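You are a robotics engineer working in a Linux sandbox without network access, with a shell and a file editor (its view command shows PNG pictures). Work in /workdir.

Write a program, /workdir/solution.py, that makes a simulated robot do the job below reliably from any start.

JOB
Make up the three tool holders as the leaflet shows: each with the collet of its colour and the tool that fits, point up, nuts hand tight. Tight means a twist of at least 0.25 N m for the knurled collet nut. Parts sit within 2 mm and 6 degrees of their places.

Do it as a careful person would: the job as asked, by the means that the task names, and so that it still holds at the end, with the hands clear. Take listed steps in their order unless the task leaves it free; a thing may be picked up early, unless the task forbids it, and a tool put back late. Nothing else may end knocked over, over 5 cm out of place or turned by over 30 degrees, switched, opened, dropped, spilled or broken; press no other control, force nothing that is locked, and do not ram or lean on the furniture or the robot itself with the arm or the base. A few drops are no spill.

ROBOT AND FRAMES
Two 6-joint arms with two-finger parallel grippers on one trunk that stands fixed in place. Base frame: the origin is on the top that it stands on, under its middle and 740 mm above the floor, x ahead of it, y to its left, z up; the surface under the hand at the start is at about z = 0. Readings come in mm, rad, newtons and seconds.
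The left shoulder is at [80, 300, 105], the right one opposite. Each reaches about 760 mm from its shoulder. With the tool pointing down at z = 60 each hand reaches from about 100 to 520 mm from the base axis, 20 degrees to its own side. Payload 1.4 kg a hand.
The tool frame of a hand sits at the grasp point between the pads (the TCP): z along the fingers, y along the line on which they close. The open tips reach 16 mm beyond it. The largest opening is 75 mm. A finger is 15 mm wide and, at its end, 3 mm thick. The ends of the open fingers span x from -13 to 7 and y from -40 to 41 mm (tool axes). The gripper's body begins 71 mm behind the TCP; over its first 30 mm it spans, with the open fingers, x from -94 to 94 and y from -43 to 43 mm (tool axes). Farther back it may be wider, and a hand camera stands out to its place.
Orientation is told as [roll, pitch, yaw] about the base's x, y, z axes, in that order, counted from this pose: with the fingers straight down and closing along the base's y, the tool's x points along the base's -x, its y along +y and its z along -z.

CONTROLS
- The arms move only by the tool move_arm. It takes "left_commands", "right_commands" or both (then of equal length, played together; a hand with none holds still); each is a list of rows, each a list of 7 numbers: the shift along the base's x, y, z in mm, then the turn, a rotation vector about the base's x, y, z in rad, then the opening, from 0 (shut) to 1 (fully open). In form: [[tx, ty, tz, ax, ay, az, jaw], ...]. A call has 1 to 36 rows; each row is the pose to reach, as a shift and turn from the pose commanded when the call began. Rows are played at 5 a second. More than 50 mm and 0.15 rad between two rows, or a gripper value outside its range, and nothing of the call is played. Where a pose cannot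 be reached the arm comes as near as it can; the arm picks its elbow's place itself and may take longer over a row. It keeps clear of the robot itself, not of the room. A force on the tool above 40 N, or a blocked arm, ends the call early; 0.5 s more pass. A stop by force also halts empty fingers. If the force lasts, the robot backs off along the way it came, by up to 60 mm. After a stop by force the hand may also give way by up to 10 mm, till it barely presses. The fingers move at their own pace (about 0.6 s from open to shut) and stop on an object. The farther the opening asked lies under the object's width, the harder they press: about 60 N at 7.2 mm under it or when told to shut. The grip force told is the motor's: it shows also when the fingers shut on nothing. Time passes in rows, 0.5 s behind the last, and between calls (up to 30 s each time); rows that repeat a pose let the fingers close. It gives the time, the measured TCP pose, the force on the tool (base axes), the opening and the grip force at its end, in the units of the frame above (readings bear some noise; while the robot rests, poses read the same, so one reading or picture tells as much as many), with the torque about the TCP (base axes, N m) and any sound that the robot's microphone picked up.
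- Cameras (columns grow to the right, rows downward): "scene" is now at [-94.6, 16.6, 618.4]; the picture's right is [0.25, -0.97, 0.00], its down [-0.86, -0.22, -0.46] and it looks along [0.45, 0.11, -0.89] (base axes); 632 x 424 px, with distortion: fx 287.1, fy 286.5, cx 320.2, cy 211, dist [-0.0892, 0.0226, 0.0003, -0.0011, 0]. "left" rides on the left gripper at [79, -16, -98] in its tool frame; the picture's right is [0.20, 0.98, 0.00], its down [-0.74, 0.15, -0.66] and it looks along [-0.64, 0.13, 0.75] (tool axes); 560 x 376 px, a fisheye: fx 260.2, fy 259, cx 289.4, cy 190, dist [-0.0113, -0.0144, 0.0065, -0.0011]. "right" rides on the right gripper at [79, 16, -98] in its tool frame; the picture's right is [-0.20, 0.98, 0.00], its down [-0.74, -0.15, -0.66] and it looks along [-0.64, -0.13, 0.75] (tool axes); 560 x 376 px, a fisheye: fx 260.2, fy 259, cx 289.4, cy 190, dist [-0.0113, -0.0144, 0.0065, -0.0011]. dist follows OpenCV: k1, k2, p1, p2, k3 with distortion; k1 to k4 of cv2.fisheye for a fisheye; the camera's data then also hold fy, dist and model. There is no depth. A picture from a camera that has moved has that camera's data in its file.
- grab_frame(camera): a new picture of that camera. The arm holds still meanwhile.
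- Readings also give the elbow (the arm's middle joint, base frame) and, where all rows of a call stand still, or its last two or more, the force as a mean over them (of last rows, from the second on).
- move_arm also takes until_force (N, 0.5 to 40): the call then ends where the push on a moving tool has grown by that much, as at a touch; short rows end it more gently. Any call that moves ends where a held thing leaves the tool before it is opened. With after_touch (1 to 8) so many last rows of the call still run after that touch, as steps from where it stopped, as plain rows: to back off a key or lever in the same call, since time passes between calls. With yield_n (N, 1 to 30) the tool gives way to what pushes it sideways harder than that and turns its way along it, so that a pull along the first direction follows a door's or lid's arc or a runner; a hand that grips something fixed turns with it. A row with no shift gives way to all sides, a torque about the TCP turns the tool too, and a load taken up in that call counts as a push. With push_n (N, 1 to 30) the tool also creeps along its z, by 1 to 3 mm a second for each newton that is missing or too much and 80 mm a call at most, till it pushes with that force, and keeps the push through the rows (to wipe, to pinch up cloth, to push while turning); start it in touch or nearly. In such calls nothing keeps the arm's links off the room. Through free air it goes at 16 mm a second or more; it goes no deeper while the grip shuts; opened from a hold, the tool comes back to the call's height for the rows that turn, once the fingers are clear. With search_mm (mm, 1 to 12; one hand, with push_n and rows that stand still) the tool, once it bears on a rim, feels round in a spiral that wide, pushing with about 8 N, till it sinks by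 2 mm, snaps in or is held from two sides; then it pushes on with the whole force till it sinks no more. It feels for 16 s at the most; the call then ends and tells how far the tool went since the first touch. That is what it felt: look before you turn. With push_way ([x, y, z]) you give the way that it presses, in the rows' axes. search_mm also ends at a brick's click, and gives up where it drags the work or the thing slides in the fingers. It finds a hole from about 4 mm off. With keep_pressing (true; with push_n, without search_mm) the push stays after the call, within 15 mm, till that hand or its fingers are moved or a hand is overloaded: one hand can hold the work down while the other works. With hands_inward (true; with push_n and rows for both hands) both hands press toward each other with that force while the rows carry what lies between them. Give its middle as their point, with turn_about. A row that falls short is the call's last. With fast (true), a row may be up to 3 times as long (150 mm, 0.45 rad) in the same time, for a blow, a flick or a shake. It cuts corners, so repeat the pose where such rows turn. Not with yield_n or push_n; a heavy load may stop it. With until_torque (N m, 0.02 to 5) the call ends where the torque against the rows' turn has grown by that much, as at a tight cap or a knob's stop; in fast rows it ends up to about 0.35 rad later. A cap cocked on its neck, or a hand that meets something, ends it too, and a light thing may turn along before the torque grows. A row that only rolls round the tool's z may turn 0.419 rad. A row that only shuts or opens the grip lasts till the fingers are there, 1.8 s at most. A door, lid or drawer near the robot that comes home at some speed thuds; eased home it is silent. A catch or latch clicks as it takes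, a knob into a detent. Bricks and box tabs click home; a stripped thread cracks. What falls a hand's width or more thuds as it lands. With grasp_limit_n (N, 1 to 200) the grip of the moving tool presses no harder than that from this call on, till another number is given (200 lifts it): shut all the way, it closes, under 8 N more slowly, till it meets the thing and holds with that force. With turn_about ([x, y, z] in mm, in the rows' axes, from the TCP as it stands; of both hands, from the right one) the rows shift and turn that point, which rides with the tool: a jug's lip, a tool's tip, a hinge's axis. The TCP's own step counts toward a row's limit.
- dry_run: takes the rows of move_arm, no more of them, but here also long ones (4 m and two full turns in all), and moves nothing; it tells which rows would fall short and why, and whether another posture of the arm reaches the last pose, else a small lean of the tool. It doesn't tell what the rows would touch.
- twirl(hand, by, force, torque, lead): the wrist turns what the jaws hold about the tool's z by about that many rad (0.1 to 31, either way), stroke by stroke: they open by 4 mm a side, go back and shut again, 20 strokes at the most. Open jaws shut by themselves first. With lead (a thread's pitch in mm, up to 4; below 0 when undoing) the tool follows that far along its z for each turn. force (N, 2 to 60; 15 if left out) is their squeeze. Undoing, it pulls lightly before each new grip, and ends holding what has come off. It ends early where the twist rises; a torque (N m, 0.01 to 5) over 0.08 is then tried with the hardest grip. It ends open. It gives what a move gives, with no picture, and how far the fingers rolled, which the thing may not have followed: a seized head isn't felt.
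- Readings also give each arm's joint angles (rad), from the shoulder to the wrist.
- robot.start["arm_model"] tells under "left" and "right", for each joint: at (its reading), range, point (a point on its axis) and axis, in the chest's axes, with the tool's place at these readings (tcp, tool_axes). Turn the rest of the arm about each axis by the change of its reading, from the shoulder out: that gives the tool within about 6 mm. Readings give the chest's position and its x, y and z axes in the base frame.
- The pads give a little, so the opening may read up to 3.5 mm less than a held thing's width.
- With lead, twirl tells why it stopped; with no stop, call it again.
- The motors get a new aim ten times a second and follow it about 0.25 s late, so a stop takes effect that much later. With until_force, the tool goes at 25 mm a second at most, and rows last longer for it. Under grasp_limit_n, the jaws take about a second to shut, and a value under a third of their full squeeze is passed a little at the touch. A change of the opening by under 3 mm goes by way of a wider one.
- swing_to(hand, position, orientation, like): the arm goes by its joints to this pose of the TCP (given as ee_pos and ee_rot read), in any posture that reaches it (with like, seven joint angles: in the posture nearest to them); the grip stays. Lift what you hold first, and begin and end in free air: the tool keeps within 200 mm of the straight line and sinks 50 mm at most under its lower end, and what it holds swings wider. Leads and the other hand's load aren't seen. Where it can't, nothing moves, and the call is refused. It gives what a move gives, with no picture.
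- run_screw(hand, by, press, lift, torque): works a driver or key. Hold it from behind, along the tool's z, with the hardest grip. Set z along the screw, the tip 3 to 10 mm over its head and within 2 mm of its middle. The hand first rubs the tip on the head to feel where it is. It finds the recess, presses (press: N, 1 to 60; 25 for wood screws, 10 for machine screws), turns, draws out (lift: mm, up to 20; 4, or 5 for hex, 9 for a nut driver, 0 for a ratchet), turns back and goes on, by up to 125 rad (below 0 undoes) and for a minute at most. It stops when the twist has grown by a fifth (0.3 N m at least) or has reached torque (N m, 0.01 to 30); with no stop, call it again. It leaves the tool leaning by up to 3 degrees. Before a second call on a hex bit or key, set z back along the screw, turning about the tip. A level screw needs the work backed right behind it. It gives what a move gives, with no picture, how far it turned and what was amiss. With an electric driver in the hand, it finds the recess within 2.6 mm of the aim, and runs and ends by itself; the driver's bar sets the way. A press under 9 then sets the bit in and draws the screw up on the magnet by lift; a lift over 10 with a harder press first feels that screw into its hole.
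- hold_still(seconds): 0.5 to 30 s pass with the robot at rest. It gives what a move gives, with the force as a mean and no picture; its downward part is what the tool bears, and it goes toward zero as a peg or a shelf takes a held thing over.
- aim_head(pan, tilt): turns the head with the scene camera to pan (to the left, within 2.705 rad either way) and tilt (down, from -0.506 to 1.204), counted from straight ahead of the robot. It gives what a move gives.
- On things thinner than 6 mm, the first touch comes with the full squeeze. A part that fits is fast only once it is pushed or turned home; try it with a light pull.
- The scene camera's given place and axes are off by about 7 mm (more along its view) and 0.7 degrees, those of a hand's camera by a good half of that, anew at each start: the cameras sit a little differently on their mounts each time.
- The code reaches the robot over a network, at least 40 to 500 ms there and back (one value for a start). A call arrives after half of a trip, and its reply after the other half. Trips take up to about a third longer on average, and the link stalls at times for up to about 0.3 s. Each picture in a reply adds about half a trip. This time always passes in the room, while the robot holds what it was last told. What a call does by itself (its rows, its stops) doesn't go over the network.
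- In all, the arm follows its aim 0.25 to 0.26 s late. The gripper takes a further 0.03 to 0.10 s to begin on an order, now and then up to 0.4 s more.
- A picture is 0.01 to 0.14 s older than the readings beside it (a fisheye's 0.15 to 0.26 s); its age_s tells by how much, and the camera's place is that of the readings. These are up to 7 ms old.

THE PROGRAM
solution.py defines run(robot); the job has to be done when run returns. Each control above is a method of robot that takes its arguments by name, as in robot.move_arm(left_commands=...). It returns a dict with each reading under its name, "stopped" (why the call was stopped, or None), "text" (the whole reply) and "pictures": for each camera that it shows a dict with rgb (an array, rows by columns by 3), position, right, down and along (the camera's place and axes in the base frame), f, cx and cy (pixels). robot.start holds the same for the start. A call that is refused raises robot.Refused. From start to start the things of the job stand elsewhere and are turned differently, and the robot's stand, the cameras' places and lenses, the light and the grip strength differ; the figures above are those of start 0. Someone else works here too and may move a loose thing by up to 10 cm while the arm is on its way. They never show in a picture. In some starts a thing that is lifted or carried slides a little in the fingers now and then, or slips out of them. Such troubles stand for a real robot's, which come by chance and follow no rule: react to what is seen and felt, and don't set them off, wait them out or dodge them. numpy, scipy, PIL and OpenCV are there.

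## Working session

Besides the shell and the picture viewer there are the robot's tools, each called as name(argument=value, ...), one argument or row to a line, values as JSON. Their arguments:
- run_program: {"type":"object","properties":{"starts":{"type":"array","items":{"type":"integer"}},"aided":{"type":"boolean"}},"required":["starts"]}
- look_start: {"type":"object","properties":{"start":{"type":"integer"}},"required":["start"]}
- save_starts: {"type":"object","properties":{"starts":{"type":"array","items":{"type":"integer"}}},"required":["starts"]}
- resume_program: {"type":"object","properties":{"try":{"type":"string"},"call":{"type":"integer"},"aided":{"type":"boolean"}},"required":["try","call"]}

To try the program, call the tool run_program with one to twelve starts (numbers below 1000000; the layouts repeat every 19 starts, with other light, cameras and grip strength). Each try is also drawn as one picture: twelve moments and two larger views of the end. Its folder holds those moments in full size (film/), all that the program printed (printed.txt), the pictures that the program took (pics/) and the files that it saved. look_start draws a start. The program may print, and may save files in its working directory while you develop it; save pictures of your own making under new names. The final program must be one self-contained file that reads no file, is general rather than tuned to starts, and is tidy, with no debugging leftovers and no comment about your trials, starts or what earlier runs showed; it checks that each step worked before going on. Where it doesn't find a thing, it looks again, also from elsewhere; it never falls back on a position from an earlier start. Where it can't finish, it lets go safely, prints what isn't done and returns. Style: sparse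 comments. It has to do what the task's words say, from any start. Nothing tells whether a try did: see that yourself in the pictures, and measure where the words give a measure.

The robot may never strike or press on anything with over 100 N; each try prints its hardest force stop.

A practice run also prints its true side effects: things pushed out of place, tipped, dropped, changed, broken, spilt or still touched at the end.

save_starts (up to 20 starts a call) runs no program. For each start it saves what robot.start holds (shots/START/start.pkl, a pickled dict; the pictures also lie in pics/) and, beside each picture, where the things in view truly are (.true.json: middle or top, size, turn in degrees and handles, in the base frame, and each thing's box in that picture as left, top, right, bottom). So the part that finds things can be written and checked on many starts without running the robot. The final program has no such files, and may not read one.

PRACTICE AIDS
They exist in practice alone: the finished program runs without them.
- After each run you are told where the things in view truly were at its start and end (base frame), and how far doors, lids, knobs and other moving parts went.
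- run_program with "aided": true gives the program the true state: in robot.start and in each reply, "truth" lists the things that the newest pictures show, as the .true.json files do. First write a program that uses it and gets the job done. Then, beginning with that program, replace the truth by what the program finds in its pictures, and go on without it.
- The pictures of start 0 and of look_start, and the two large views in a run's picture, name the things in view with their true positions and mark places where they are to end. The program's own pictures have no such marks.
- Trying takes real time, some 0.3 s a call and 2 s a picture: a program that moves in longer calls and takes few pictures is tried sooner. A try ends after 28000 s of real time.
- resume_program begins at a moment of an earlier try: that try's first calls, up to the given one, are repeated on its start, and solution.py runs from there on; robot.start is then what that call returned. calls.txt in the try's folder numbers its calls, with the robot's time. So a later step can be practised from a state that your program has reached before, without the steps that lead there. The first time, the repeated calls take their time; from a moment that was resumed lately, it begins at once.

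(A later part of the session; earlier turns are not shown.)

```bash
cd /workdir && wc -l src/*.py && cat src/a_base.py src/b_vision.py src/c_models.py
```

```text
   85 src/a_base.py
  329 src/b_vision.py
   92 src/c_models.py
  119 src/d_chain.py
  130 src/e_arm.py
  291 src/f_scene.py
  128 src/g_plan.py
  106 src/h_rig.py
  350 src/i_job.py
 1630 total
"""Makes up three collet holders: collets first, then tools, then nuts, hand tight."""
from functools import cache, cached_property
from itertools import combinations, permutations, product

import cv2
import numpy as np
from scipy.ndimage import maximum_filter
from scipy.optimize import linear_sum_assignment
from scipy.spatial.transform import Rotation

UP = np.array([0., 0., 1.])
DOWN = np.diag([-1., 1., -1.])
HANDS = ('left', 'right')
COLOURS = ('red', 'yellow', 'blue')


def unit(v):
    v = np.asarray(v, float)
    return v / (np.linalg.norm(v, axis=-1, keepdims=True) + 1e-12)


def norm(v):
    return np.linalg.norm(v, axis=-1)


def rot(v):
    return cv2.Rodrigues(np.array(v, float))[0]


def rotvec(R):
    return Rotation.from_matrix(R).as_rotvec()


def angle(a, b):
    return float(np.arccos(np.clip(unit(a) @ unit(b), -1, 1)))


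def swing(a, b):
    """Rotation vector that takes direction a to direction b."""
    return unit(np.cross(a, b)) * angle(a, b)


def wrap(a):
    return (a + np.pi) % (2 * np.pi) - np.pi


def heading(a):
    return np.array([np.cos(a), np.sin(a), 0.])


class Pose:
    def __init__(self, p=(0, 0, 0), R=np.eye(3)):
        self.p, self.R = np.array(p, float), np.array(R, float)

    def __call__(self, X):
        return np.asarray(X, float) @ self.R.T + self.p

    def __matmul__(self, other):
        return Pose(self(other.p), self.R @ other.R)

    @property
    def z(self):
        return self.R[:, 2]

    def inv(self):
        return Pose(-self.p @ self.R, self.R.T)

    def local(self, X):
        return (np.asarray(X, float) - self.p) @ self.R

    def moved(self, shift=(0, 0, 0), turn=(0, 0, 0), about=None):
        R = rot(turn)
        about = self.p if about is None else about
        return Pose(about + R @ (self.p - about) + shift, R @ self.R)

    def to(self, other):
        return other.p - self.p, rotvec(other.R @ self.R.T)


def axis_pose(p, axis):
    axis = unit(axis)
    side = unit(np.cross(axis, (1, 0, 0) if abs(axis[0]) < .8 else (0, 1, 0)))
    return Pose(p, np.array([np.cross(side, axis), side, axis]).T)


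class Picture:
    """A camera frame with its lens; `given` is the camera pose that came with it."""

    def __init__(self, data):
        self.rgb = np.asarray(data['rgb'], np.float32)
        u, _, vt = np.linalg.svd(np.array([data['right'], data['down'], data['along']], float).T)
        self.given = self.pose = Pose(data['position'], u @ vt)
        self.f = np.array([data['f'], data.get('fy', data['f'])])
        self.c = np.array([data['cx'], data['cy']])
        self.k = np.r_[data.get('dist', ()), np.zeros(5)]
        self.fisheye = data.get('model') == 'fisheye'
        h, w = self.rgb.shape[:2]
        self.free = np.zeros((h, w), np.uint8)
        self.free[2:-2, 2:-2] = 1
        if self.fisheye:
            v, u = np.mgrid[:h, :w]
            self.free[np.hypot(u - self.c[0], v - self.c[1]) > 1.05 * self.f[0]] = 0
        self.tone = np.sqrt(self.rgb + 6)

    def lens(self, X):
        k = self.k
        if self.fisheye:
            r = np.hypot(X[..., 0], X[..., 1]) + 1e-9
            t = np.arctan2(r, X[..., 2])
            s = np.minimum(t, 1.5) ** 2
            d = t * (1 + s * (k[0] + s * (k[1] + s * (k[2] + s * k[3]))))
            return X[..., :2] * (d / r)[..., None] * self.f + self.c
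        z = np.maximum(X[..., 2], 1.)
        x, y = X[..., 0] / z, X[..., 1] / z
        s = np.minimum(x * x + y * y, 4.)
        g = 1 + s * (k[0] + s * (k[1] + s * k[4]))
        return np.stack([x * g + 2 * k[2] * x * y + k[3] * (s + 2 * x * x),
                         y * g + 2 * k[3] * x * y + k[2] * (s + 2 * y * y)], -1) * self.f + self.c

    def project(self, X):
        return self.lens(self.pose.local(X))

    def rays(self, uv):
        """Directions in the camera's own axes."""
        uv = np.asarray(uv, float)
        m = (uv - self.c) / self.f
        for _ in range(8):
            if self.fisheye:
                t = norm(m)[..., None]
                X = np.concatenate([unit(m) * np.sin(t), np.cos(t)], -1)
            else:
                X = np.concatenate([m, np.ones_like(m[..., :1])], -1)
            m = m + (uv - self.lens(100 * X)) / self.f
        return unit(X)

    def on_plane(self, uv, z):
        d = self.rays(uv) @ self.pose.R.T
        return self.pose.p + d * ((z - self.pose.p[2]) / np.minimum(d[..., 2:], -1e-3))

    def shows(self, uv):
        return sample(self.free, uv, cv2.INTER_NEAREST) > 0

    @cached_property
    def slopes(self):
        tone = cv2.GaussianBlur(self.tone, (0, 0), 1.1)
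        return [cv2.Sobel(tone, cv2.CV_32F, *d) / 4 * self.free[..., None] for d in ((1, 0), (0, 1))]

    @cached_property
    def tints(self):
        """Maps from 0 to 1 of the colours that matter, all measured against the bench top."""
        uv = self.project(grid(self.pose.p + (350 * np.eye(3)[0] if not self.fisheye else 0), 300, 12))
        log = np.log(self.rgb + 8)
        bench = sample(log, uv)[self.shows(uv)]
        log = log - np.median(bench if len(bench) > 50 else log[self.free > 0], 0)
        light, warm, cool = log.mean(2), log[..., 0] - log[..., 1], log[..., 2] - log[..., 1]
        dull = ramp(warm, .55, .42) * ramp(np.abs(cool), .3, .2)
        return dict(red=ramp(warm, .45, .7) * ramp(cool, -.35, -.2),
                    yellow=ramp(cool, -.22, -.42) * ramp(warm, .1, .2) * ramp(warm, .9, .7),
                    blue=ramp(cool, .26, .38) * ramp(warm, .12, 0),
                    pale=ramp(light + 2 * warm, .35, .65) * ramp(light, -.1, .1) * dull,
                    dark=ramp(3 * (warm + cool) - .8 * light, .42, .68) * ramp(light, .3, .15) * dull,
                    bench=ramp(np.abs(warm) + np.abs(cool), .16, .08) * ramp(np.abs(light + .15), .75, .55))


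def ramp(x, zero, one):
    return np.clip((x - zero) / (one - zero), 0, 1)


def grid(centre, half, step):
    x, y = (np.arange(-h, h + 1e-6, step) for h in np.broadcast_to(half, 2))
    return np.stack(np.meshgrid(x + centre[0], y + centre[1], [0.]), -1)[:, :, 0]


def fill(mask, uv, value=1):
    hull = cv2.convexHull(np.round(8 * np.clip(uv.reshape(-1, 2), -3000, 3000)).astype(np.int32))
    return cv2.fillConvexPoly(mask, hull, value, shift=3)


def grown(mask, by):
    return cv2.dilate(mask.astype(np.uint8), cv2.getStructuringElement(cv2.MORPH_ELLIPSE, (2 * by + 1,) * 2)) > 0


def sample(image, uv, how=cv2.INTER_LINEAR):
    uv = np.asarray(uv)
    flat = np.clip(uv.reshape(-1, 2), -9, 9000).astype(np.float32)
    n = len(flat)
    grid = np.zeros((n // 512 + 1, 512, 2), np.float32)
    grid.reshape(-1, 2)[:n] = flat
    out = cv2.remap(image, grid, None, how, borderMode=cv2.BORDER_REPLICATE)
    return out.reshape(-1, *image.shape[2:])[:n].reshape(uv.shape[:-1] + image.shape[2:])


class Edges:
    """Points on a model's edges, with their tangents and the number of the edge."""

    def __init__(self, X, T, tag=0):
        self.X = np.asarray(X, float).reshape(-1, 3)
        self.T = np.broadcast_to(T, self.X.shape)
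        self.tag = np.broadcast_to(tag, len(self.X))

    def __len__(self):
        return len(self.X)

    def __getitem__(self, keep):
        return Edges(self.X[keep], self.T[keep], self.tag[keep])

    def placed(self, pose):
        return Edges(pose(self.X), self.T @ pose.R.T, self.tag)

    @staticmethod
    def join(parts):
        parts = [Edges([], UP), *parts]
        return Edges(*(np.concatenate([getattr(e, a) for e in parts]) for a in ('X', 'T', 'tag')))

    @staticmethod
    def line(a, b, step, tag=0):
        a, b = np.array(a, float), np.array(b, float)
        n = max(1, int(norm(b - a) / step))
        return Edges(a + (b - a) * (np.arange(n)[:, None] + .5) / n, unit(b - a), tag)

    @staticmethod
    def circle(centre, r, step, tag=0):
        t = np.linspace(0, 2 * np.pi, max(8, int(2 * np.pi * r / step)), endpoint=False)
        c, s = np.cos(t), np.sin(t)
        return Edges(np.c_[r * c, r * s, 0 * t] + centre, np.c_[-s, c, 0 * t], tag)


class Lathe:
    """A turned part: its (radius, height) profile, and the circles and flanks that show as edges."""

    def __init__(self, profile, circles, flanks):
        self.profile, self.circles, self.flanks = np.array(profile, float), circles, flanks
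        self.radius, self.height = self.profile.max(0)
        pairs = np.c_[self.profile[:-1], self.profile[1:]]
        self.cones = pairs[pairs[:, 3] > pairs[:, 1]]

    def edges(self, pose, eye, pixels=2.5):
        e = pose.local(eye)
        step = pixels * norm(e - UP * self.height / 2) / 260
        parts = [Edges.circle(UP * z, r, step, i) for i, (r, z) in enumerate(self.circles)]
        for i, (r0, z0, r1, z1) in enumerate(self.flanks, len(parts)):
            c = (r0 - (r1 - r0) / (z1 - z0) * (z0 - e[2])) / (norm(e[:2]) + 1e-6)
            for side in (-1, 1) if abs(c) < 1 else ():
                out = heading(np.arctan2(e[1], e[0]) + side * np.arccos(c))
                parts.append(Edges.line(*[r0 * out + z0 * UP, r1 * out + z1 * UP][::side], step, i))
        edges = Edges.join(parts).placed(pose)
        return edges[~self.hides(pose, eye, edges.X)]

    def hides(self, pose, eye, X, grow=-.35):
        X = pose.local(X)
        D = pose.local(eye) - X
        r0, z0, r1, z1 = self.cones.T[:, :, None]
        slope = (r1 - r0) / (z1 - z0)
        dz = np.where(np.abs(D[:, 2]) < 1e-6, 1e-6, D[:, 2])
        ta, tb = (z0 - grow - X[:, 2]) / dz, (z1 + grow - X[:, 2]) / dz
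        lo, hi = np.maximum(np.minimum(ta, tb), 0), np.minimum(np.maximum(ta, tb), 1)
        r, dr = r0 + slope * (X[:, 2] - z0) + grow, slope * dz
        a = (D[:, :2] ** 2).sum(1) - dr ** 2
        b = (D[:, :2] * X[:, :2]).sum(1) - r * dr
        c = (X[:, :2] ** 2).sum(1) - r ** 2
        nearest = np.clip(-b / np.maximum(a, 1e-9), lo, hi)
        depth = np.min([(a * t + 2 * b) * t + c for t in (lo, hi, nearest)], 0)
        return ((lo < hi) & (depth < 0)).any(0)

    def distance(self, pose, X):
        X = pose.local(X)
        r0, z0, r1, z1 = self.cones.T[:, :, None]
        out, over = norm(X[:, :2]) - np.maximum(r0, r1), np.maximum(z0 - X[:, 2], X[:, 2] - z1)
        return (np.hypot(np.maximum(out, 0), np.maximum(over, 0)) + np.minimum(np.maximum(out, over), 0)).min(0)

    def pieces(self, above=-1):
        """Convex pieces, each as a cloud of points."""
        ring = Edges.circle(0 * UP, 1, .35).X
        return [np.r_[ring * r0 + UP * z0, ring * r1 + UP * z1] for r0, z0, r1, z1 in self.cones if z0 >= above]


class Prism:
    """A convex (x, z) section, counter-clockwise, drawn out to both sides along y."""

    def __init__(self, section, half, holes=()):
        self.section, self.half, self.holes = np.array(section, float), half, holes
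        run = unit(np.roll(self.section, -1, 0) - self.section)
        self.normals = np.r_[np.c_[run[:, 1], 0 * run[:, 0], -run[:, 0]], [(0, 1, 0), (0, -1, 0)]]
        self.offsets = np.r_[(self.normals[:-2, ::2] * self.section).sum(1), half, half]
        self.radius, self.height = np.hypot(half, np.abs(self.section[:, 0]).max()), self.section[:, 1].max()

    def edges(self, pose, eye):
        step = norm(eye - pose.p) / 90
        ends = [[(x, y, z) for x, z in self.section] for y in (-self.half, self.half)]
        parts = [Edges.line(a, b, step, 0) for a, b in zip(*ends)]
        parts += [Edges.line(end[i], end[i - 1], step, 1) for end in ends for i in range(len(end))]
        parts += [Edges.circle((0, y, self.height), r, .7 * step, 2) for y, r in self.holes]
        edges = Edges.join(parts).placed(pose)
        return edges[~self.hides(pose, eye, edges.X)]

    def hides(self, pose, eye, X, grow=-.35):
        start = pose.local(X) @ self.normals.T - self.offsets - grow
        rate = pose.local(eye) @ self.normals.T - self.offsets - grow - start
        t = -start / np.where(np.abs(rate) < 1e-9, 1e-9, rate)
        return np.where(rate < 0, t, 0).max(1).clip(0) < np.where(rate >= 0, t, 1).min(1).clip(None, 1)

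    def distance(self, pose, X):
        d = pose.local(X) @ self.normals.T - self.offsets
        a, b = d[:, :-2].max(1), d[:, -2:].max(1)
        return np.hypot(np.maximum(a, 0), np.maximum(b, 0)) + np.minimum(np.maximum(a, b), 0)

    def pieces(self):
        cuts = np.linspace(-self.half, self.half, 7)
        return [np.array([(x, y, z) for x, z in self.section for y in pair]) for pair in zip(cuts, cuts[1:])]


def box(width, length, height, holes=()):
    x = width / 2
    return Prism([(-x, 0), (x, 0), (x, height), (-x, height)], length / 2, holes)


def screen(pic, edges):
    """Pixels and normals of edges that are given in the camera's axes."""
    uv = pic.lens(edges.X)
    t = unit(pic.lens(edges.X + .2 * edges.T) - uv)
    return uv, np.c_[t[:, 1], -t[:, 0]]


def contrast(pic, uv, normal, offsets):
    """Change of tone across an edge at each offset along its normal."""
    along = np.c_[-normal[:, 1], normal[:, 0]]
    at = uv[:, None] + normal[:, None] * offsets[None, :, None]
    total = 0
    for side in (-.7, .7):
        base = at + side * along[:, None]
        total = total + sample(pic.tone, base + .6 * normal[:, None]) - sample(pic.tone, base - .6 * normal[:, None])
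    return total / 2


def strength(change):
    grey = change @ np.float32([.3, .55, .15])
    return np.sqrt(grey ** 2 + .7 * ((change - grey[..., None]) ** 2).sum(-1))


def snap(pic, uv, normal, reach):
    """Offset of the likeliest image edge along each normal, and the trust in it."""
    offsets = np.arange(-int(2 * reach) - 1, int(2 * reach) + 2) * .5
    s = strength(contrast(pic, uv, normal, offsets))
    peak = (s[:, 1:-1] >= s[:, :-2]) & (s[:, 1:-1] > s[:, 2:])
    merit = peak * np.minimum(s[:, 1:-1], 1.5 + .2 * s[:, 1:-1]) * np.exp(-(offsets[1:-1] / reach) ** 2)
    i, j = np.arange(len(uv)), merit.argmax(1) + 1
    a, b, c = s[i, j - 1], s[i, j], s[i, j + 1]
    found = offsets[j] + np.clip(.25 * (c - a) / np.maximum(2 * b - a - c, 1e-6), -.25, .25)
    return found, np.clip((b - .15) / .6, 0, 1) * peak.any(1)


class Fit:
    """Slides a model onto a picture's edges.

    `place(x)` gives the model's pose in the camera's axes for parameters x that are scaled to
    a prior of 0 +- 1; `outline(x)` gives its visible edges in the model's own axes.
    """

    def __init__(self, pic, place, outline, x, reaches):
        self.x = x = np.array(x, float)
        self.score, self.count, self.info = 0., 0, np.zeros((len(x), len(x)))
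        self.edges, self.hits = Edges.join([]), np.zeros(0)
        for reach in reaches:
            edges = outline(x)
            uv, normal = screen(pic, edges.placed(place(x)))
            keep = pic.shows(uv)
            if keep.sum() < 12:
                return
            edges, uv, normal = edges[keep], uv[keep], normal[keep]
            miss, trust = snap(pic, uv, normal, reach)
            J = np.array([((pic.lens(place(x + d)(edges.X)) - uv) * normal).sum(1)
                          for d in 1e-3 * np.eye(len(x))]).T / 1e-3
            step = np.zeros(len(x))
            for spread in (reach, reach / 2, reach / 3.5, reach / 3.5):
                w = trust / (1 + ((miss - J @ step) / spread) ** 2) ** 2
                self.info = J.T @ (J * w[:, None])
                step = np.linalg.solve(self.info + np.eye(len(x)), J.T @ (w * miss) - x)
            self.x = x = x + step
        self.edges, self.miss, self.trust = edges, miss - J @ step, trust
        self.hits = trust * np.exp(-(self.miss / .8) ** 2)
        self.score, self.count = self.hits.mean(), self.hits.sum()

    def share(self, *tags):
        """The score of some of the edges alone."""
        chosen = np.isin(self.edges.tag, tags)
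        return self.hits[chosen].sum() / (chosen.sum() + 1)


def seeds(pic, place, edges, n, most):
    """Parameters within the prior that lay the edges well on the picture, by a coarse search."""
    uv, normal = screen(pic, edges.placed(place(np.zeros(n))))
    keep = np.flatnonzero(pic.shows(uv))
    keep = keep[::len(keep) // 200 + 1]
    if len(keep) < 12:
        return [np.zeros(n)]
    X, uv, normal = edges.X[keep], uv[keep], normal[keep].astype(np.float32)
    J = np.array([pic.lens(place(d)(X)) - uv for d in 1e-3 * np.eye(n)]) / 1e-3
    ways, pixels, _ = np.linalg.svd((J * normal).sum(-1) / np.sqrt(len(X)), full_matrices=False)
    counts = np.minimum(2.2 * pixels[:3], (22, 22, 7)).astype(int)
    steps = np.stack(np.meshgrid(*(np.arange(-c, c + 1) * 2.5 / (c + .5) for c in counts)), -1)
    x = steps @ ways[:, :3].T
    at = uv + np.tensordot(x, J, 1)
    (sx, sy), nx, ny = (sample(slope, at) for slope in pic.slopes), normal[:, :1], normal[:, 1:]
    merit = np.clip(strength(sx * nx + sy * ny) - 1.5 * strength(sy * nx - sx * ny), 0, .8).sum(-1)
    merit = merit * (1 - .01 * norm(steps) ** 2)
    top = (merit == maximum_filter(merit, 3)) & (merit >= .75 * merit.max())
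    return list(x[top][np.argsort(-merit[top])[:most]])


def best_fit(pic, place, outline, n, most=3, reaches=(3, 2.5, 2, 1.5, 1.5)):
    starts = seeds(pic, place, outline(np.zeros(n)), n, most)
    return max((Fit(pic, place, outline, x, reaches) for x in starts), key=lambda fit: fit.count - .5 * fit.x @ fit.x)


HOLDER = Lathe([(28.7, 12), (28.7, 43), (23, 45), (23, 49.5), (19, 53), (19, 55), (23, 58.7), (23, 63.7),
                (15.8, 63.7), (15.8, 99), (15, 100.1)],
               [(15, 100.1), (12.4, 100.1), (15.8, 86.8), (15.8, 76.9), (15.8, 63.7), (23, 63.7), (23, 58.7),
                (23, 49.5), (28.7, 43), (28.7, 12)],
               [(15.8, 64, 15.8, 99), (28.7, 13, 28.7, 42)])
NUT = Lathe([(20.8, 0), (20.8, 17.7), (18.6, 22)], [(20.8, 1.2), (21, 17.7), (18.6, 22), (10.1, 22), (16.3, 0)],
            [(20.7, 1, 20.7, 17)])
SHANKS = dict(red=(4., 66.), yellow=(5., 74.), blue=(6., 83.))
COLLETS = {c: Lathe([(9.3, 0), (12.1, 23), (12.8, 24.5), (12.8, 30), (10.4, 30), (10.4, 34)],
                    [(9.2, .8), (12.6, 25.8), (12.8, 30), (10.3, 33.8), (r + .4, 34)],
                    [(12.7, 25, 12.7, 30), (9.6, 1, 12, 23)])
           for c, (r, _) in SHANKS.items()}


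def tool_shape(r, h, pointed):
    tip = (.3, h) if pointed else (r, h)
    neck = h - 4.3 if pointed else h - .3
    return Lathe([(r - .9, 0), (r, 1.3), (r, neck), tip], [(r - .9, 0), tip][:2 - pointed],
                 [(r, neck, *tip)] * pointed + [(r, 1.3, r, 12), (r, 12, r, 46), (r - .2, 46, r - .2, neck)])


TOOLS = {c: tool_shape(r - .45, h, c == 'yellow') for c, (r, h) in SHANKS.items()}
# Heights of a part's lower end: where it meets the opening that takes it, and where it comes to rest.
MOUTHS = dict(collet=100., tool=111., nut=100.)
SEATS = dict(collet=77., tool=77., nut=95.)
NUT_HOME, THREAD_LEAD = 89., 1.5 / (2 * np.pi)
PLATE = box(80, 320, 12)
LUG = box(16, 18, 42)
COLLET_BLOCK = box(55.5, 169.5, 18, [(y, 12) for y in (-56, 0, 56)])
TOOL_BLOCK = box(55.5, 169.5, 26)
TOOL_SLOTS = [np.array([0., y, 4.]) for y in (-56, 0, 56)]
LEAFLET = Prism([(0, 0), (193, 0), (141, 265)], 210)
POST_FOOT = Lathe([(58, 0), (58, 15), (44, 15), (44, 50)], [], [])
POST = Lathe([(34, 0), (34, 330)], [], [])
ARM_FOOT = Lathe([(52, 0), (52, 150)], [], [])
ARM_PLATE = box(84, 204, 3)
# Sections of a finger in the tool frame: z, near x, far x, inner y, outer y.
FINGER = np.array([(16, 7.2, -4.7, 0, 2.8), (-9.7, 7.1, -26.1, .7, 7.4), (-20, 7.4, -36.1, 1.6, 11.2),
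                   (-35, 7.4, -48.3, 2.2, 17.5), (-48, 6.8, -62, 3, 23.4), (-55, 6.8, -75, 3, 24),
                   (-68, 6.8, -75, 3, 24)])


def finger_corners(gap):
    z, near, far, inner, outer = FINGER.T
    return np.array([np.stack([np.c_[x, side * (y + gap / 2), z] for x, y in
                               ((near, inner), (near, outer), (far, outer), (far, inner))], 1) for side in (-1, 1)])


def gripper_mask(pic, mount, gap):
    mask = np.zeros_like(pic.free)
    for uv in pic.lens(mount.local(finger_corners(gap))):
        for i in range(len(uv) - 1):
            fill(mask, uv[i:i + 2])
    for y in np.linspace(-1, .75, 8) * (gap / 2 + 26):
        body = [(x, y + dy, z) for x in (8, -95) for dy in (0, gap / 8 + 7) for z in (-59, -130)]
        fill(mask, pic.lens(mount.local(body)))
    return mask


def finger_edges(pic, mount, gap):
    parts = []
    for c in finger_corners(gap):
        parts += [Edges.line(c[i, j], c[i + 1, j], 1.5) for j, n in ((0, 1), (1, 4), (3, 2)) for i in range(n)]
        parts += [Edges.line(c[0, 0], c[0, 3], 1), Edges.line(c[0, 0], c[0, 1], .4)[2:-2]]
    edges = Edges.join(parts)
    uv, normal = screen(pic, edges.placed(mount.inv()))
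    mask = gripper_mask(pic, mount, gap)
    return edges[sample(mask, uv + 2 * normal, cv2.INTER_NEAREST) != sample(mask, uv - 2 * normal, cv2.INTER_NEAREST)]


def holder_poses(fixture):
    return [fixture @ Pose((0, y, 0)) for y in (100, 0, -100)]


def fixture_edges(fixture, eye):
    step = norm(eye - fixture.p) / 80
    corners = np.array([(1, 1, 1), (-1, 1, 1), (-1, -1, 1), (1, -1, 1)])
    plate = corners * (39.6, 158.8, 12)
    parts = [Edges.line(plate[i], plate[i - 1], step, 20) for i in range(4)]
    parts += [Edges.circle(c, 5.9, .7 * step, 21) for c in corners * (26.9, 146.9, 12.4)]
    parts = [Edges.join(parts).placed(fixture)]
    label = [Edges.line(UP * 18.5 - 28.9 * heading(a), UP * 36.9 - 28.9 * heading(a), .7 * step, 22)
             for a in (-.58, .58)]
    label += [e[e.X[:, 0] < -24.5] for e in (Edges.circle(UP * z, 28.9, .7 * step, 22) for z in (18.5, 36.9))]
    for pose in holder_poses(fixture):
        parts += [HOLDER.edges(pose, eye, 3), Edges.join(label).placed(pose)]
    edges = Edges.join(parts)
    for pose in holder_poses(fixture):
        edges = edges[~HOLDER.hides(pose, eye, edges.X)]
    return edges
```

```bash
cd /workdir && cat src/d_chain.py src/e_arm.py
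```

```text
CAMERA_BALLS = 4


@cache
def hand_balls(gap, camera_y):
    balls = []
    for z in (14.5, 8, 1, -7, -16, -26, -37, -48, -60):
        near, far, inner, outer = (np.interp(-z, -FINGER[:, 0], FINGER[:, i]) for i in (1, 2, 3, 4))
        r = (outer - inner) / 2
        for x in np.linspace(near - r, far + r, int((near - far) / (r + 4)) + 1):
            balls += [(x, side * (gap / 2 + inner + r), z, 1.25 * r) for side in (-1, 1)]
    wide = max(gap / 2 + 10, 30)
    balls += [(x, y, -82, 25) for x in (-10, -33, -56, -78) for y in np.linspace(-wide, wide, 5)]
    balls += [(-44, 0, -125, 42), (-84, 0, -166, 46), (80, camera_y, -100, 24)]
    balls += [(x, camera_y, z, 14) for x, z in ((55, -113), (35, -122), (15, -131))]
    return np.array(balls, float)


class Chain:
    """An arm's geometry, and a running estimate of how the real hand differs from its readings.

    Joints: yaw, shoulder, elbow, wrist pitch, wrist side, roll.
    Errors: six joint zeros, shift and tilt of the base, sag of four joints, the camera's mount.
    """

    SPREAD = np.r_[np.radians([1, 1, 1, 3, 3, 3]), 14, 14, 8, np.radians([.3, .6, .2, .2, .25, .2]),
                   3, 3, 3, np.radians([.35] * 3)]
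    LEVERS = np.array([400, 400, 350, 220, 170, 90])
    PLAY = np.radians([.15, .06, .06, .1, .12, .15])

    def __init__(self, model, chest):
        used = [0, 1, 3, 4, 5, 6]
        point, axis = np.array(model['point'])[used] + chest, np.array(model['axis'])[used]
        tool = Pose(np.array(model['tcp']) + chest, Rotation.from_matrix(np.array(model['tool_axes']).T).as_matrix())
        wrist = point[5] + axis[5] * ((point[4] - point[5]) @ axis[5])
        self.base = np.r_[point[0, :2], point[1, 2]]
        self.wrist = tool.local(wrist)
        self.links = norm(np.diff([self.base, *point[1:4], wrist], axis=0))
        out = unit((wrist - self.base) * (1, 1, 0))
        sign = np.sign((axis * [UP, *[np.cross(UP, out)] * 3, out, -tool.z]).sum(1))
        spans = np.array(model['range'])[used] - np.array(model['at'])[used, None]
        self.limits = np.sort(self.joints(tool)[:, None] + sign[:, None] * spans)
        self.error = np.zeros(21)
        self.error[13:15] = np.radians([.5, .3])
        self.info = np.diag(self.SPREAD ** -2.)
        self.given_mount, self.trim = None, Pose()

    def joints(self, pose):
        offset, upper, fore, hand = self.links
        w = pose(self.wrist) - self.base
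        yaw = np.arctan2(w[1], w[0])
        R = rot(-yaw * UP) @ pose.R @ DOWN
        pitch, side, roll = np.arctan2(R[0, 2], R[2, 2]), -np.arcsin(np.clip(R[1, 2], -1, 1)), np.arctan2(*R[1, :2])
        r, z = np.hypot(w[0], w[1]) - offset + hand * np.sin(pitch), w[2] + hand * np.cos(pitch)
        elbow = np.arccos(np.clip((r * r + z * z - upper ** 2 - fore ** 2) / (2 * upper * fore), -1, 1))
        shoulder = np.arctan2(r, z) - np.arctan2(fore * np.sin(elbow), upper + fore * np.cos(elbow))
        return np.array([yaw, shoulder, elbow, pitch + np.pi / 2 - shoulder - elbow, side, roll])

    def skeleton(self, q):
        """Shoulder, elbow, wrist pitch joint and wrist centre."""
        lean = np.array([np.pi / 2, q[1], q[1] + q[2], q[1] + q[2] + q[3] + np.pi / 2])
        steps = self.links[:, None] * (np.sin(lean)[:, None] * heading(q[0]) + np.cos(lean)[:, None] * UP)
        return self.base + np.cumsum(steps, 0)

    def pose(self, q):
        R = rot(q[0] * UP) @ rot((0, q[1] + q[2] + q[3] - np.pi / 2, 0)) @ rot((q[4], 0, 0)) @ rot(q[5] * UP) @ DOWN
        return Pose(self.skeleton(q)[3] - R @ self.wrist, R)

    def bias(self, q, error):
        weight = self.pose(q)((-35, 0, -100))
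        arms = weight - self.skeleton(q)
        levers = np.r_[arms[:3] @ heading(q[0]), -arms[3] @ heading(q[0] + np.pi / 2)] / 100
        return error[:6] + np.r_[0, error[11:15] * (levers - (3, 2.5, 0, 0)), 0]

    def footing(self, error):
        return self.trim @ Pose().moved(error[6:9], (*error[9:11], 0), self.base)

    def mount(self, error=None):
        error = self.error if error is None else error
        return self.given_mount.moved(error[15:18], error[18:21])

    def real(self, q, error=None):
        error = self.error if error is None else error
        return self.footing(error) @ self.pose(q + self.bias(q, error))

    def solve(self, real):
        """Motor angles that bring the real hand to a pose."""
        q = self.joints(self.footing(self.error).inv() @ real)
        return q - self.bias(q - self.error[:6], self.error)

    def slack(self, q):
        """How far the joints stay from their ends, and the elbow from being stretched."""
        return min((q - self.limits[:, 0]).min(), (self.limits[:, 1] - q).min(), (q[2] - .3) / 2)

    def body(self, q, gap):
        """Balls that cover the hand and the arm, with a margin that grows away from the fingertips."""
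        balls = hand_balls(round(gap), 16 * -np.sign(self.base[1]))
        joints = self.footing(self.error)(self.skeleton(q))
        links = np.concatenate([np.linspace(joints[i], joints[i + 1], n)[1:] for i, n in enumerate((7, 7, 3))])[1:]
        return np.r_[self.real(q)(balls[:, :3]), links], np.r_[balls[:, 3], np.full(len(links), 50)]

    def learn(self, residual, covariance):
        before, weight = self.error, np.linalg.inv(covariance)
        for _ in range(2):
            r = residual(self.error)
            J = np.array([(residual(self.error + d) - r) for d in np.diag(1e-3 * self.SPREAD)]).T / (1e-3 * self.SPREAD)
            info = self.info + J.T @ weight @ J
            self.error = self.error - np.linalg.solve(info, J.T @ weight @ r + self.info @ (self.error - before))
        self.info = info

    def camera_doubt(self, q):
        """Covariances of the camera's pose: from play in the joints, and from the errors' estimate."""
        camera = self.real(q) @ self.mount()
        play = np.array([np.r_[camera.to(self.real(q + d) @ self.mount())] for d in np.diag(self.PLAY)])
        J = np.array([np.r_[camera.to(self.real(q, self.error + d) @ self.mount(self.error + d))]
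                      for d in np.diag(1e-3 * self.SPREAD)]).T / (1e-3 * self.SPREAD)
        return play.T @ play + np.diag([.4] * 3 + [.0015] * 3) ** 2, J @ np.linalg.solve(self.info, J.T)


class Trouble(Exception):
    """A step did not work out and has to be tried again."""


class Arm(Chain):
    """Moves one hand. `aim` is the pose last commanded, in the terms of the readings."""

    OPENING = 75.
    FRICTION = np.array([(-5, -9, -16, -7, -4, -4), (5, 9, 6, 7, 4, 4)]) / 1000

    def __init__(self, robot, name):
        start = robot.start
        super().__init__(start['arm_model'][name], np.array(start['chest position']))
        self.robot, self.name = robot, name
        self.note(start)
        self.aim, self.jaw = self.reading, 1.
        self.held, self.hold, self.views, self.shunned = None, None, 0, []
        self.lead, self.rest = self.FRICTION.copy(), self.q

    def note(self, reply):
        self.reply = reply
        get = lambda key: np.array(reply[f'{self.name}_{key}'], float)
        self.reading = Pose(get('ee_pos'), Rotation.from_euler('xyz', get('ee_rot')).as_matrix() @ DOWN)
        self.q = self.joints(self.reading)
        self.gap, self.force, self.torque = float(get('finger_gap')), get('wrist_force'), get('ft_torque')

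    @property
    def tool(self):
        return self.real(self.q)

    @property
    def load(self):
        return self.tool @ self.hold

    def play(self, path, gap=None, **options):
        """Runs through motor angles, one set a row; tells whether the torque asked for ended it."""
        if gap is not None:
            self.jaw = float(np.clip(gap / self.OPENING, 0, 1))
        for i in range(0, len(path), 36):
            poses = [self.pose(q) for q in path[i:i + 36]]
            rows = [np.r_[(*self.aim.to(p), self.jaw)].tolist() for p in poses]
            try:
                self.note(self.robot.move_arm(**{self.name + '_commands': rows}, **options))
            except self.robot.Refused as refusal:
                raise Trouble(f'a move was refused: {refusal}')
            stopped = self.reply['stopped'] or ('out of reach' if 'out of reach' in self.reply['text'] else None)
            self.aim = self.reading if stopped else poses[-1]
            if self.held:
                self.held.pose = self.load
                if self.gap < self.held.shape.radius:
                    self.held.lose()
                    self.held = None
                    raise Trouble('it slipped out of the fingers')
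            if stopped and 'torque' in stopped and 'until_torque' in options:
                return True
            if stopped:
                raise Trouble(stopped)
        return False

    def paced(self, path, step):
        """Rows through the given motor angles, each of which moves the hand by about `step` mm at most."""
        path = np.array([self.joints(self.aim), *path])
        poses = [self.pose(q) for q in path]
        moves = [a.to(b) for a, b in zip(poses, poses[1:])]
        time = np.cumsum([0] + [max(norm(shift) / step, norm(turn) / .12, 1e-6) for shift, turn in moves])
        rows = np.linspace(0, time[-1], int(time[-1]) + 2)[1:]
        return list(np.array([np.interp(rows, time, joint) for joint in path.T]).T)

    def straight(self, start, end, step):
        shift, turn = start.to(end)
        count = int(max(norm(shift) / step, norm(turn) / .1)) + 1
        return [self.solve(start.moved(shift * i / count, turn * i / count)) for i in range(1, count + 1)]

    def follow(self, path, gap=None, free=True, **options):
        """Plays a path with each joint led on by as much as friction holds it back."""
        command, at = self.joints(self.aim), self.q
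        way, rows = np.full(6, -1), []
        for q in path:
            busy = np.abs(q - at) * self.LEVERS > .2
            way, at = np.where(busy, q > at, way), np.where(busy, q, at)
            command = np.where(busy, q + self.lead[way, range(6)], command)
            rows.append(command)
        stopped = self.play(self.paced(rows[:1], 35) + rows[1:], gap, **options)
        if free and not stopped:
            moved = np.flatnonzero(way >= 0)
            self.lead[way[moved], moved] = np.clip(command - self.q, -.05, .05)[moved]
        return stopped

    def go(self, pose, step=12, **options):
        return self.follow(self.straight(self.tool, pose, step), **options)

    def settle(self, pose, within=.4, step=12):
        """Moves until the lower end of what is held, or else the grasp point, is where it should be."""
        point = self.hold.p if self.held else np.zeros(3)
        for attempt in range(9):
            self.go(pose, step)
            if norm((self.tool(point) - pose(point)) * (1, 1, .4)) < within * (1 + attempt / 8):
                break

    def grip(self, gap, **options):
        self.play([self.joints(self.aim)] * 2, gap, **options)

    def spans(self, part):
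        return abs(self.gap + 1.25 - part.width) < (1 if part.kind == 'tool' else 2.8)

    def picture(self):
        pic = Picture(self.robot.grab_frame(camera=self.name)['pictures'][self.name])
        if self.given_mount is None:
            self.given_mount = self.reading.inv() @ pic.given
        self.q = self.joints(pic.given @ self.given_mount.inv())
        if self.held is None:
            self.find_mount(pic)
        pic.free[grown(gripper_mask(pic, self.mount(), self.gap), 3)] = 0
        pic.pose = self.tool @ self.mount()
        return pic

    def find_mount(self, pic):
        """Reads the camera's place on the hand from where the fingers show."""
        known = np.linalg.inv(self.info)[16, 16] < .5 ** 2
        start, scale = self.error[15:], self.SPREAD[15:]
        mount = lambda x: self.given_mount.moved(*(start + x * scale).reshape(2, 3))
        edges = finger_edges(pic, self.mount(), self.gap)
        view, outline = lambda x: mount(x).inv(), lambda x: edges
        fit = (Fit(pic, view, outline, np.zeros(6), (3, 2, 1.5)) if known else
               best_fit(pic, view, outline, 6, 5, (6, 5, 4, 3, 2, 1.5)))
        if fit.score > .6:
            covariance = np.linalg.inv(fit.info / 2 + .01 * np.eye(6)) + .1 ** 2 * np.eye(6)
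            self.learn(lambda error: (error[15:] - start) / scale - fit.x, covariance)
```

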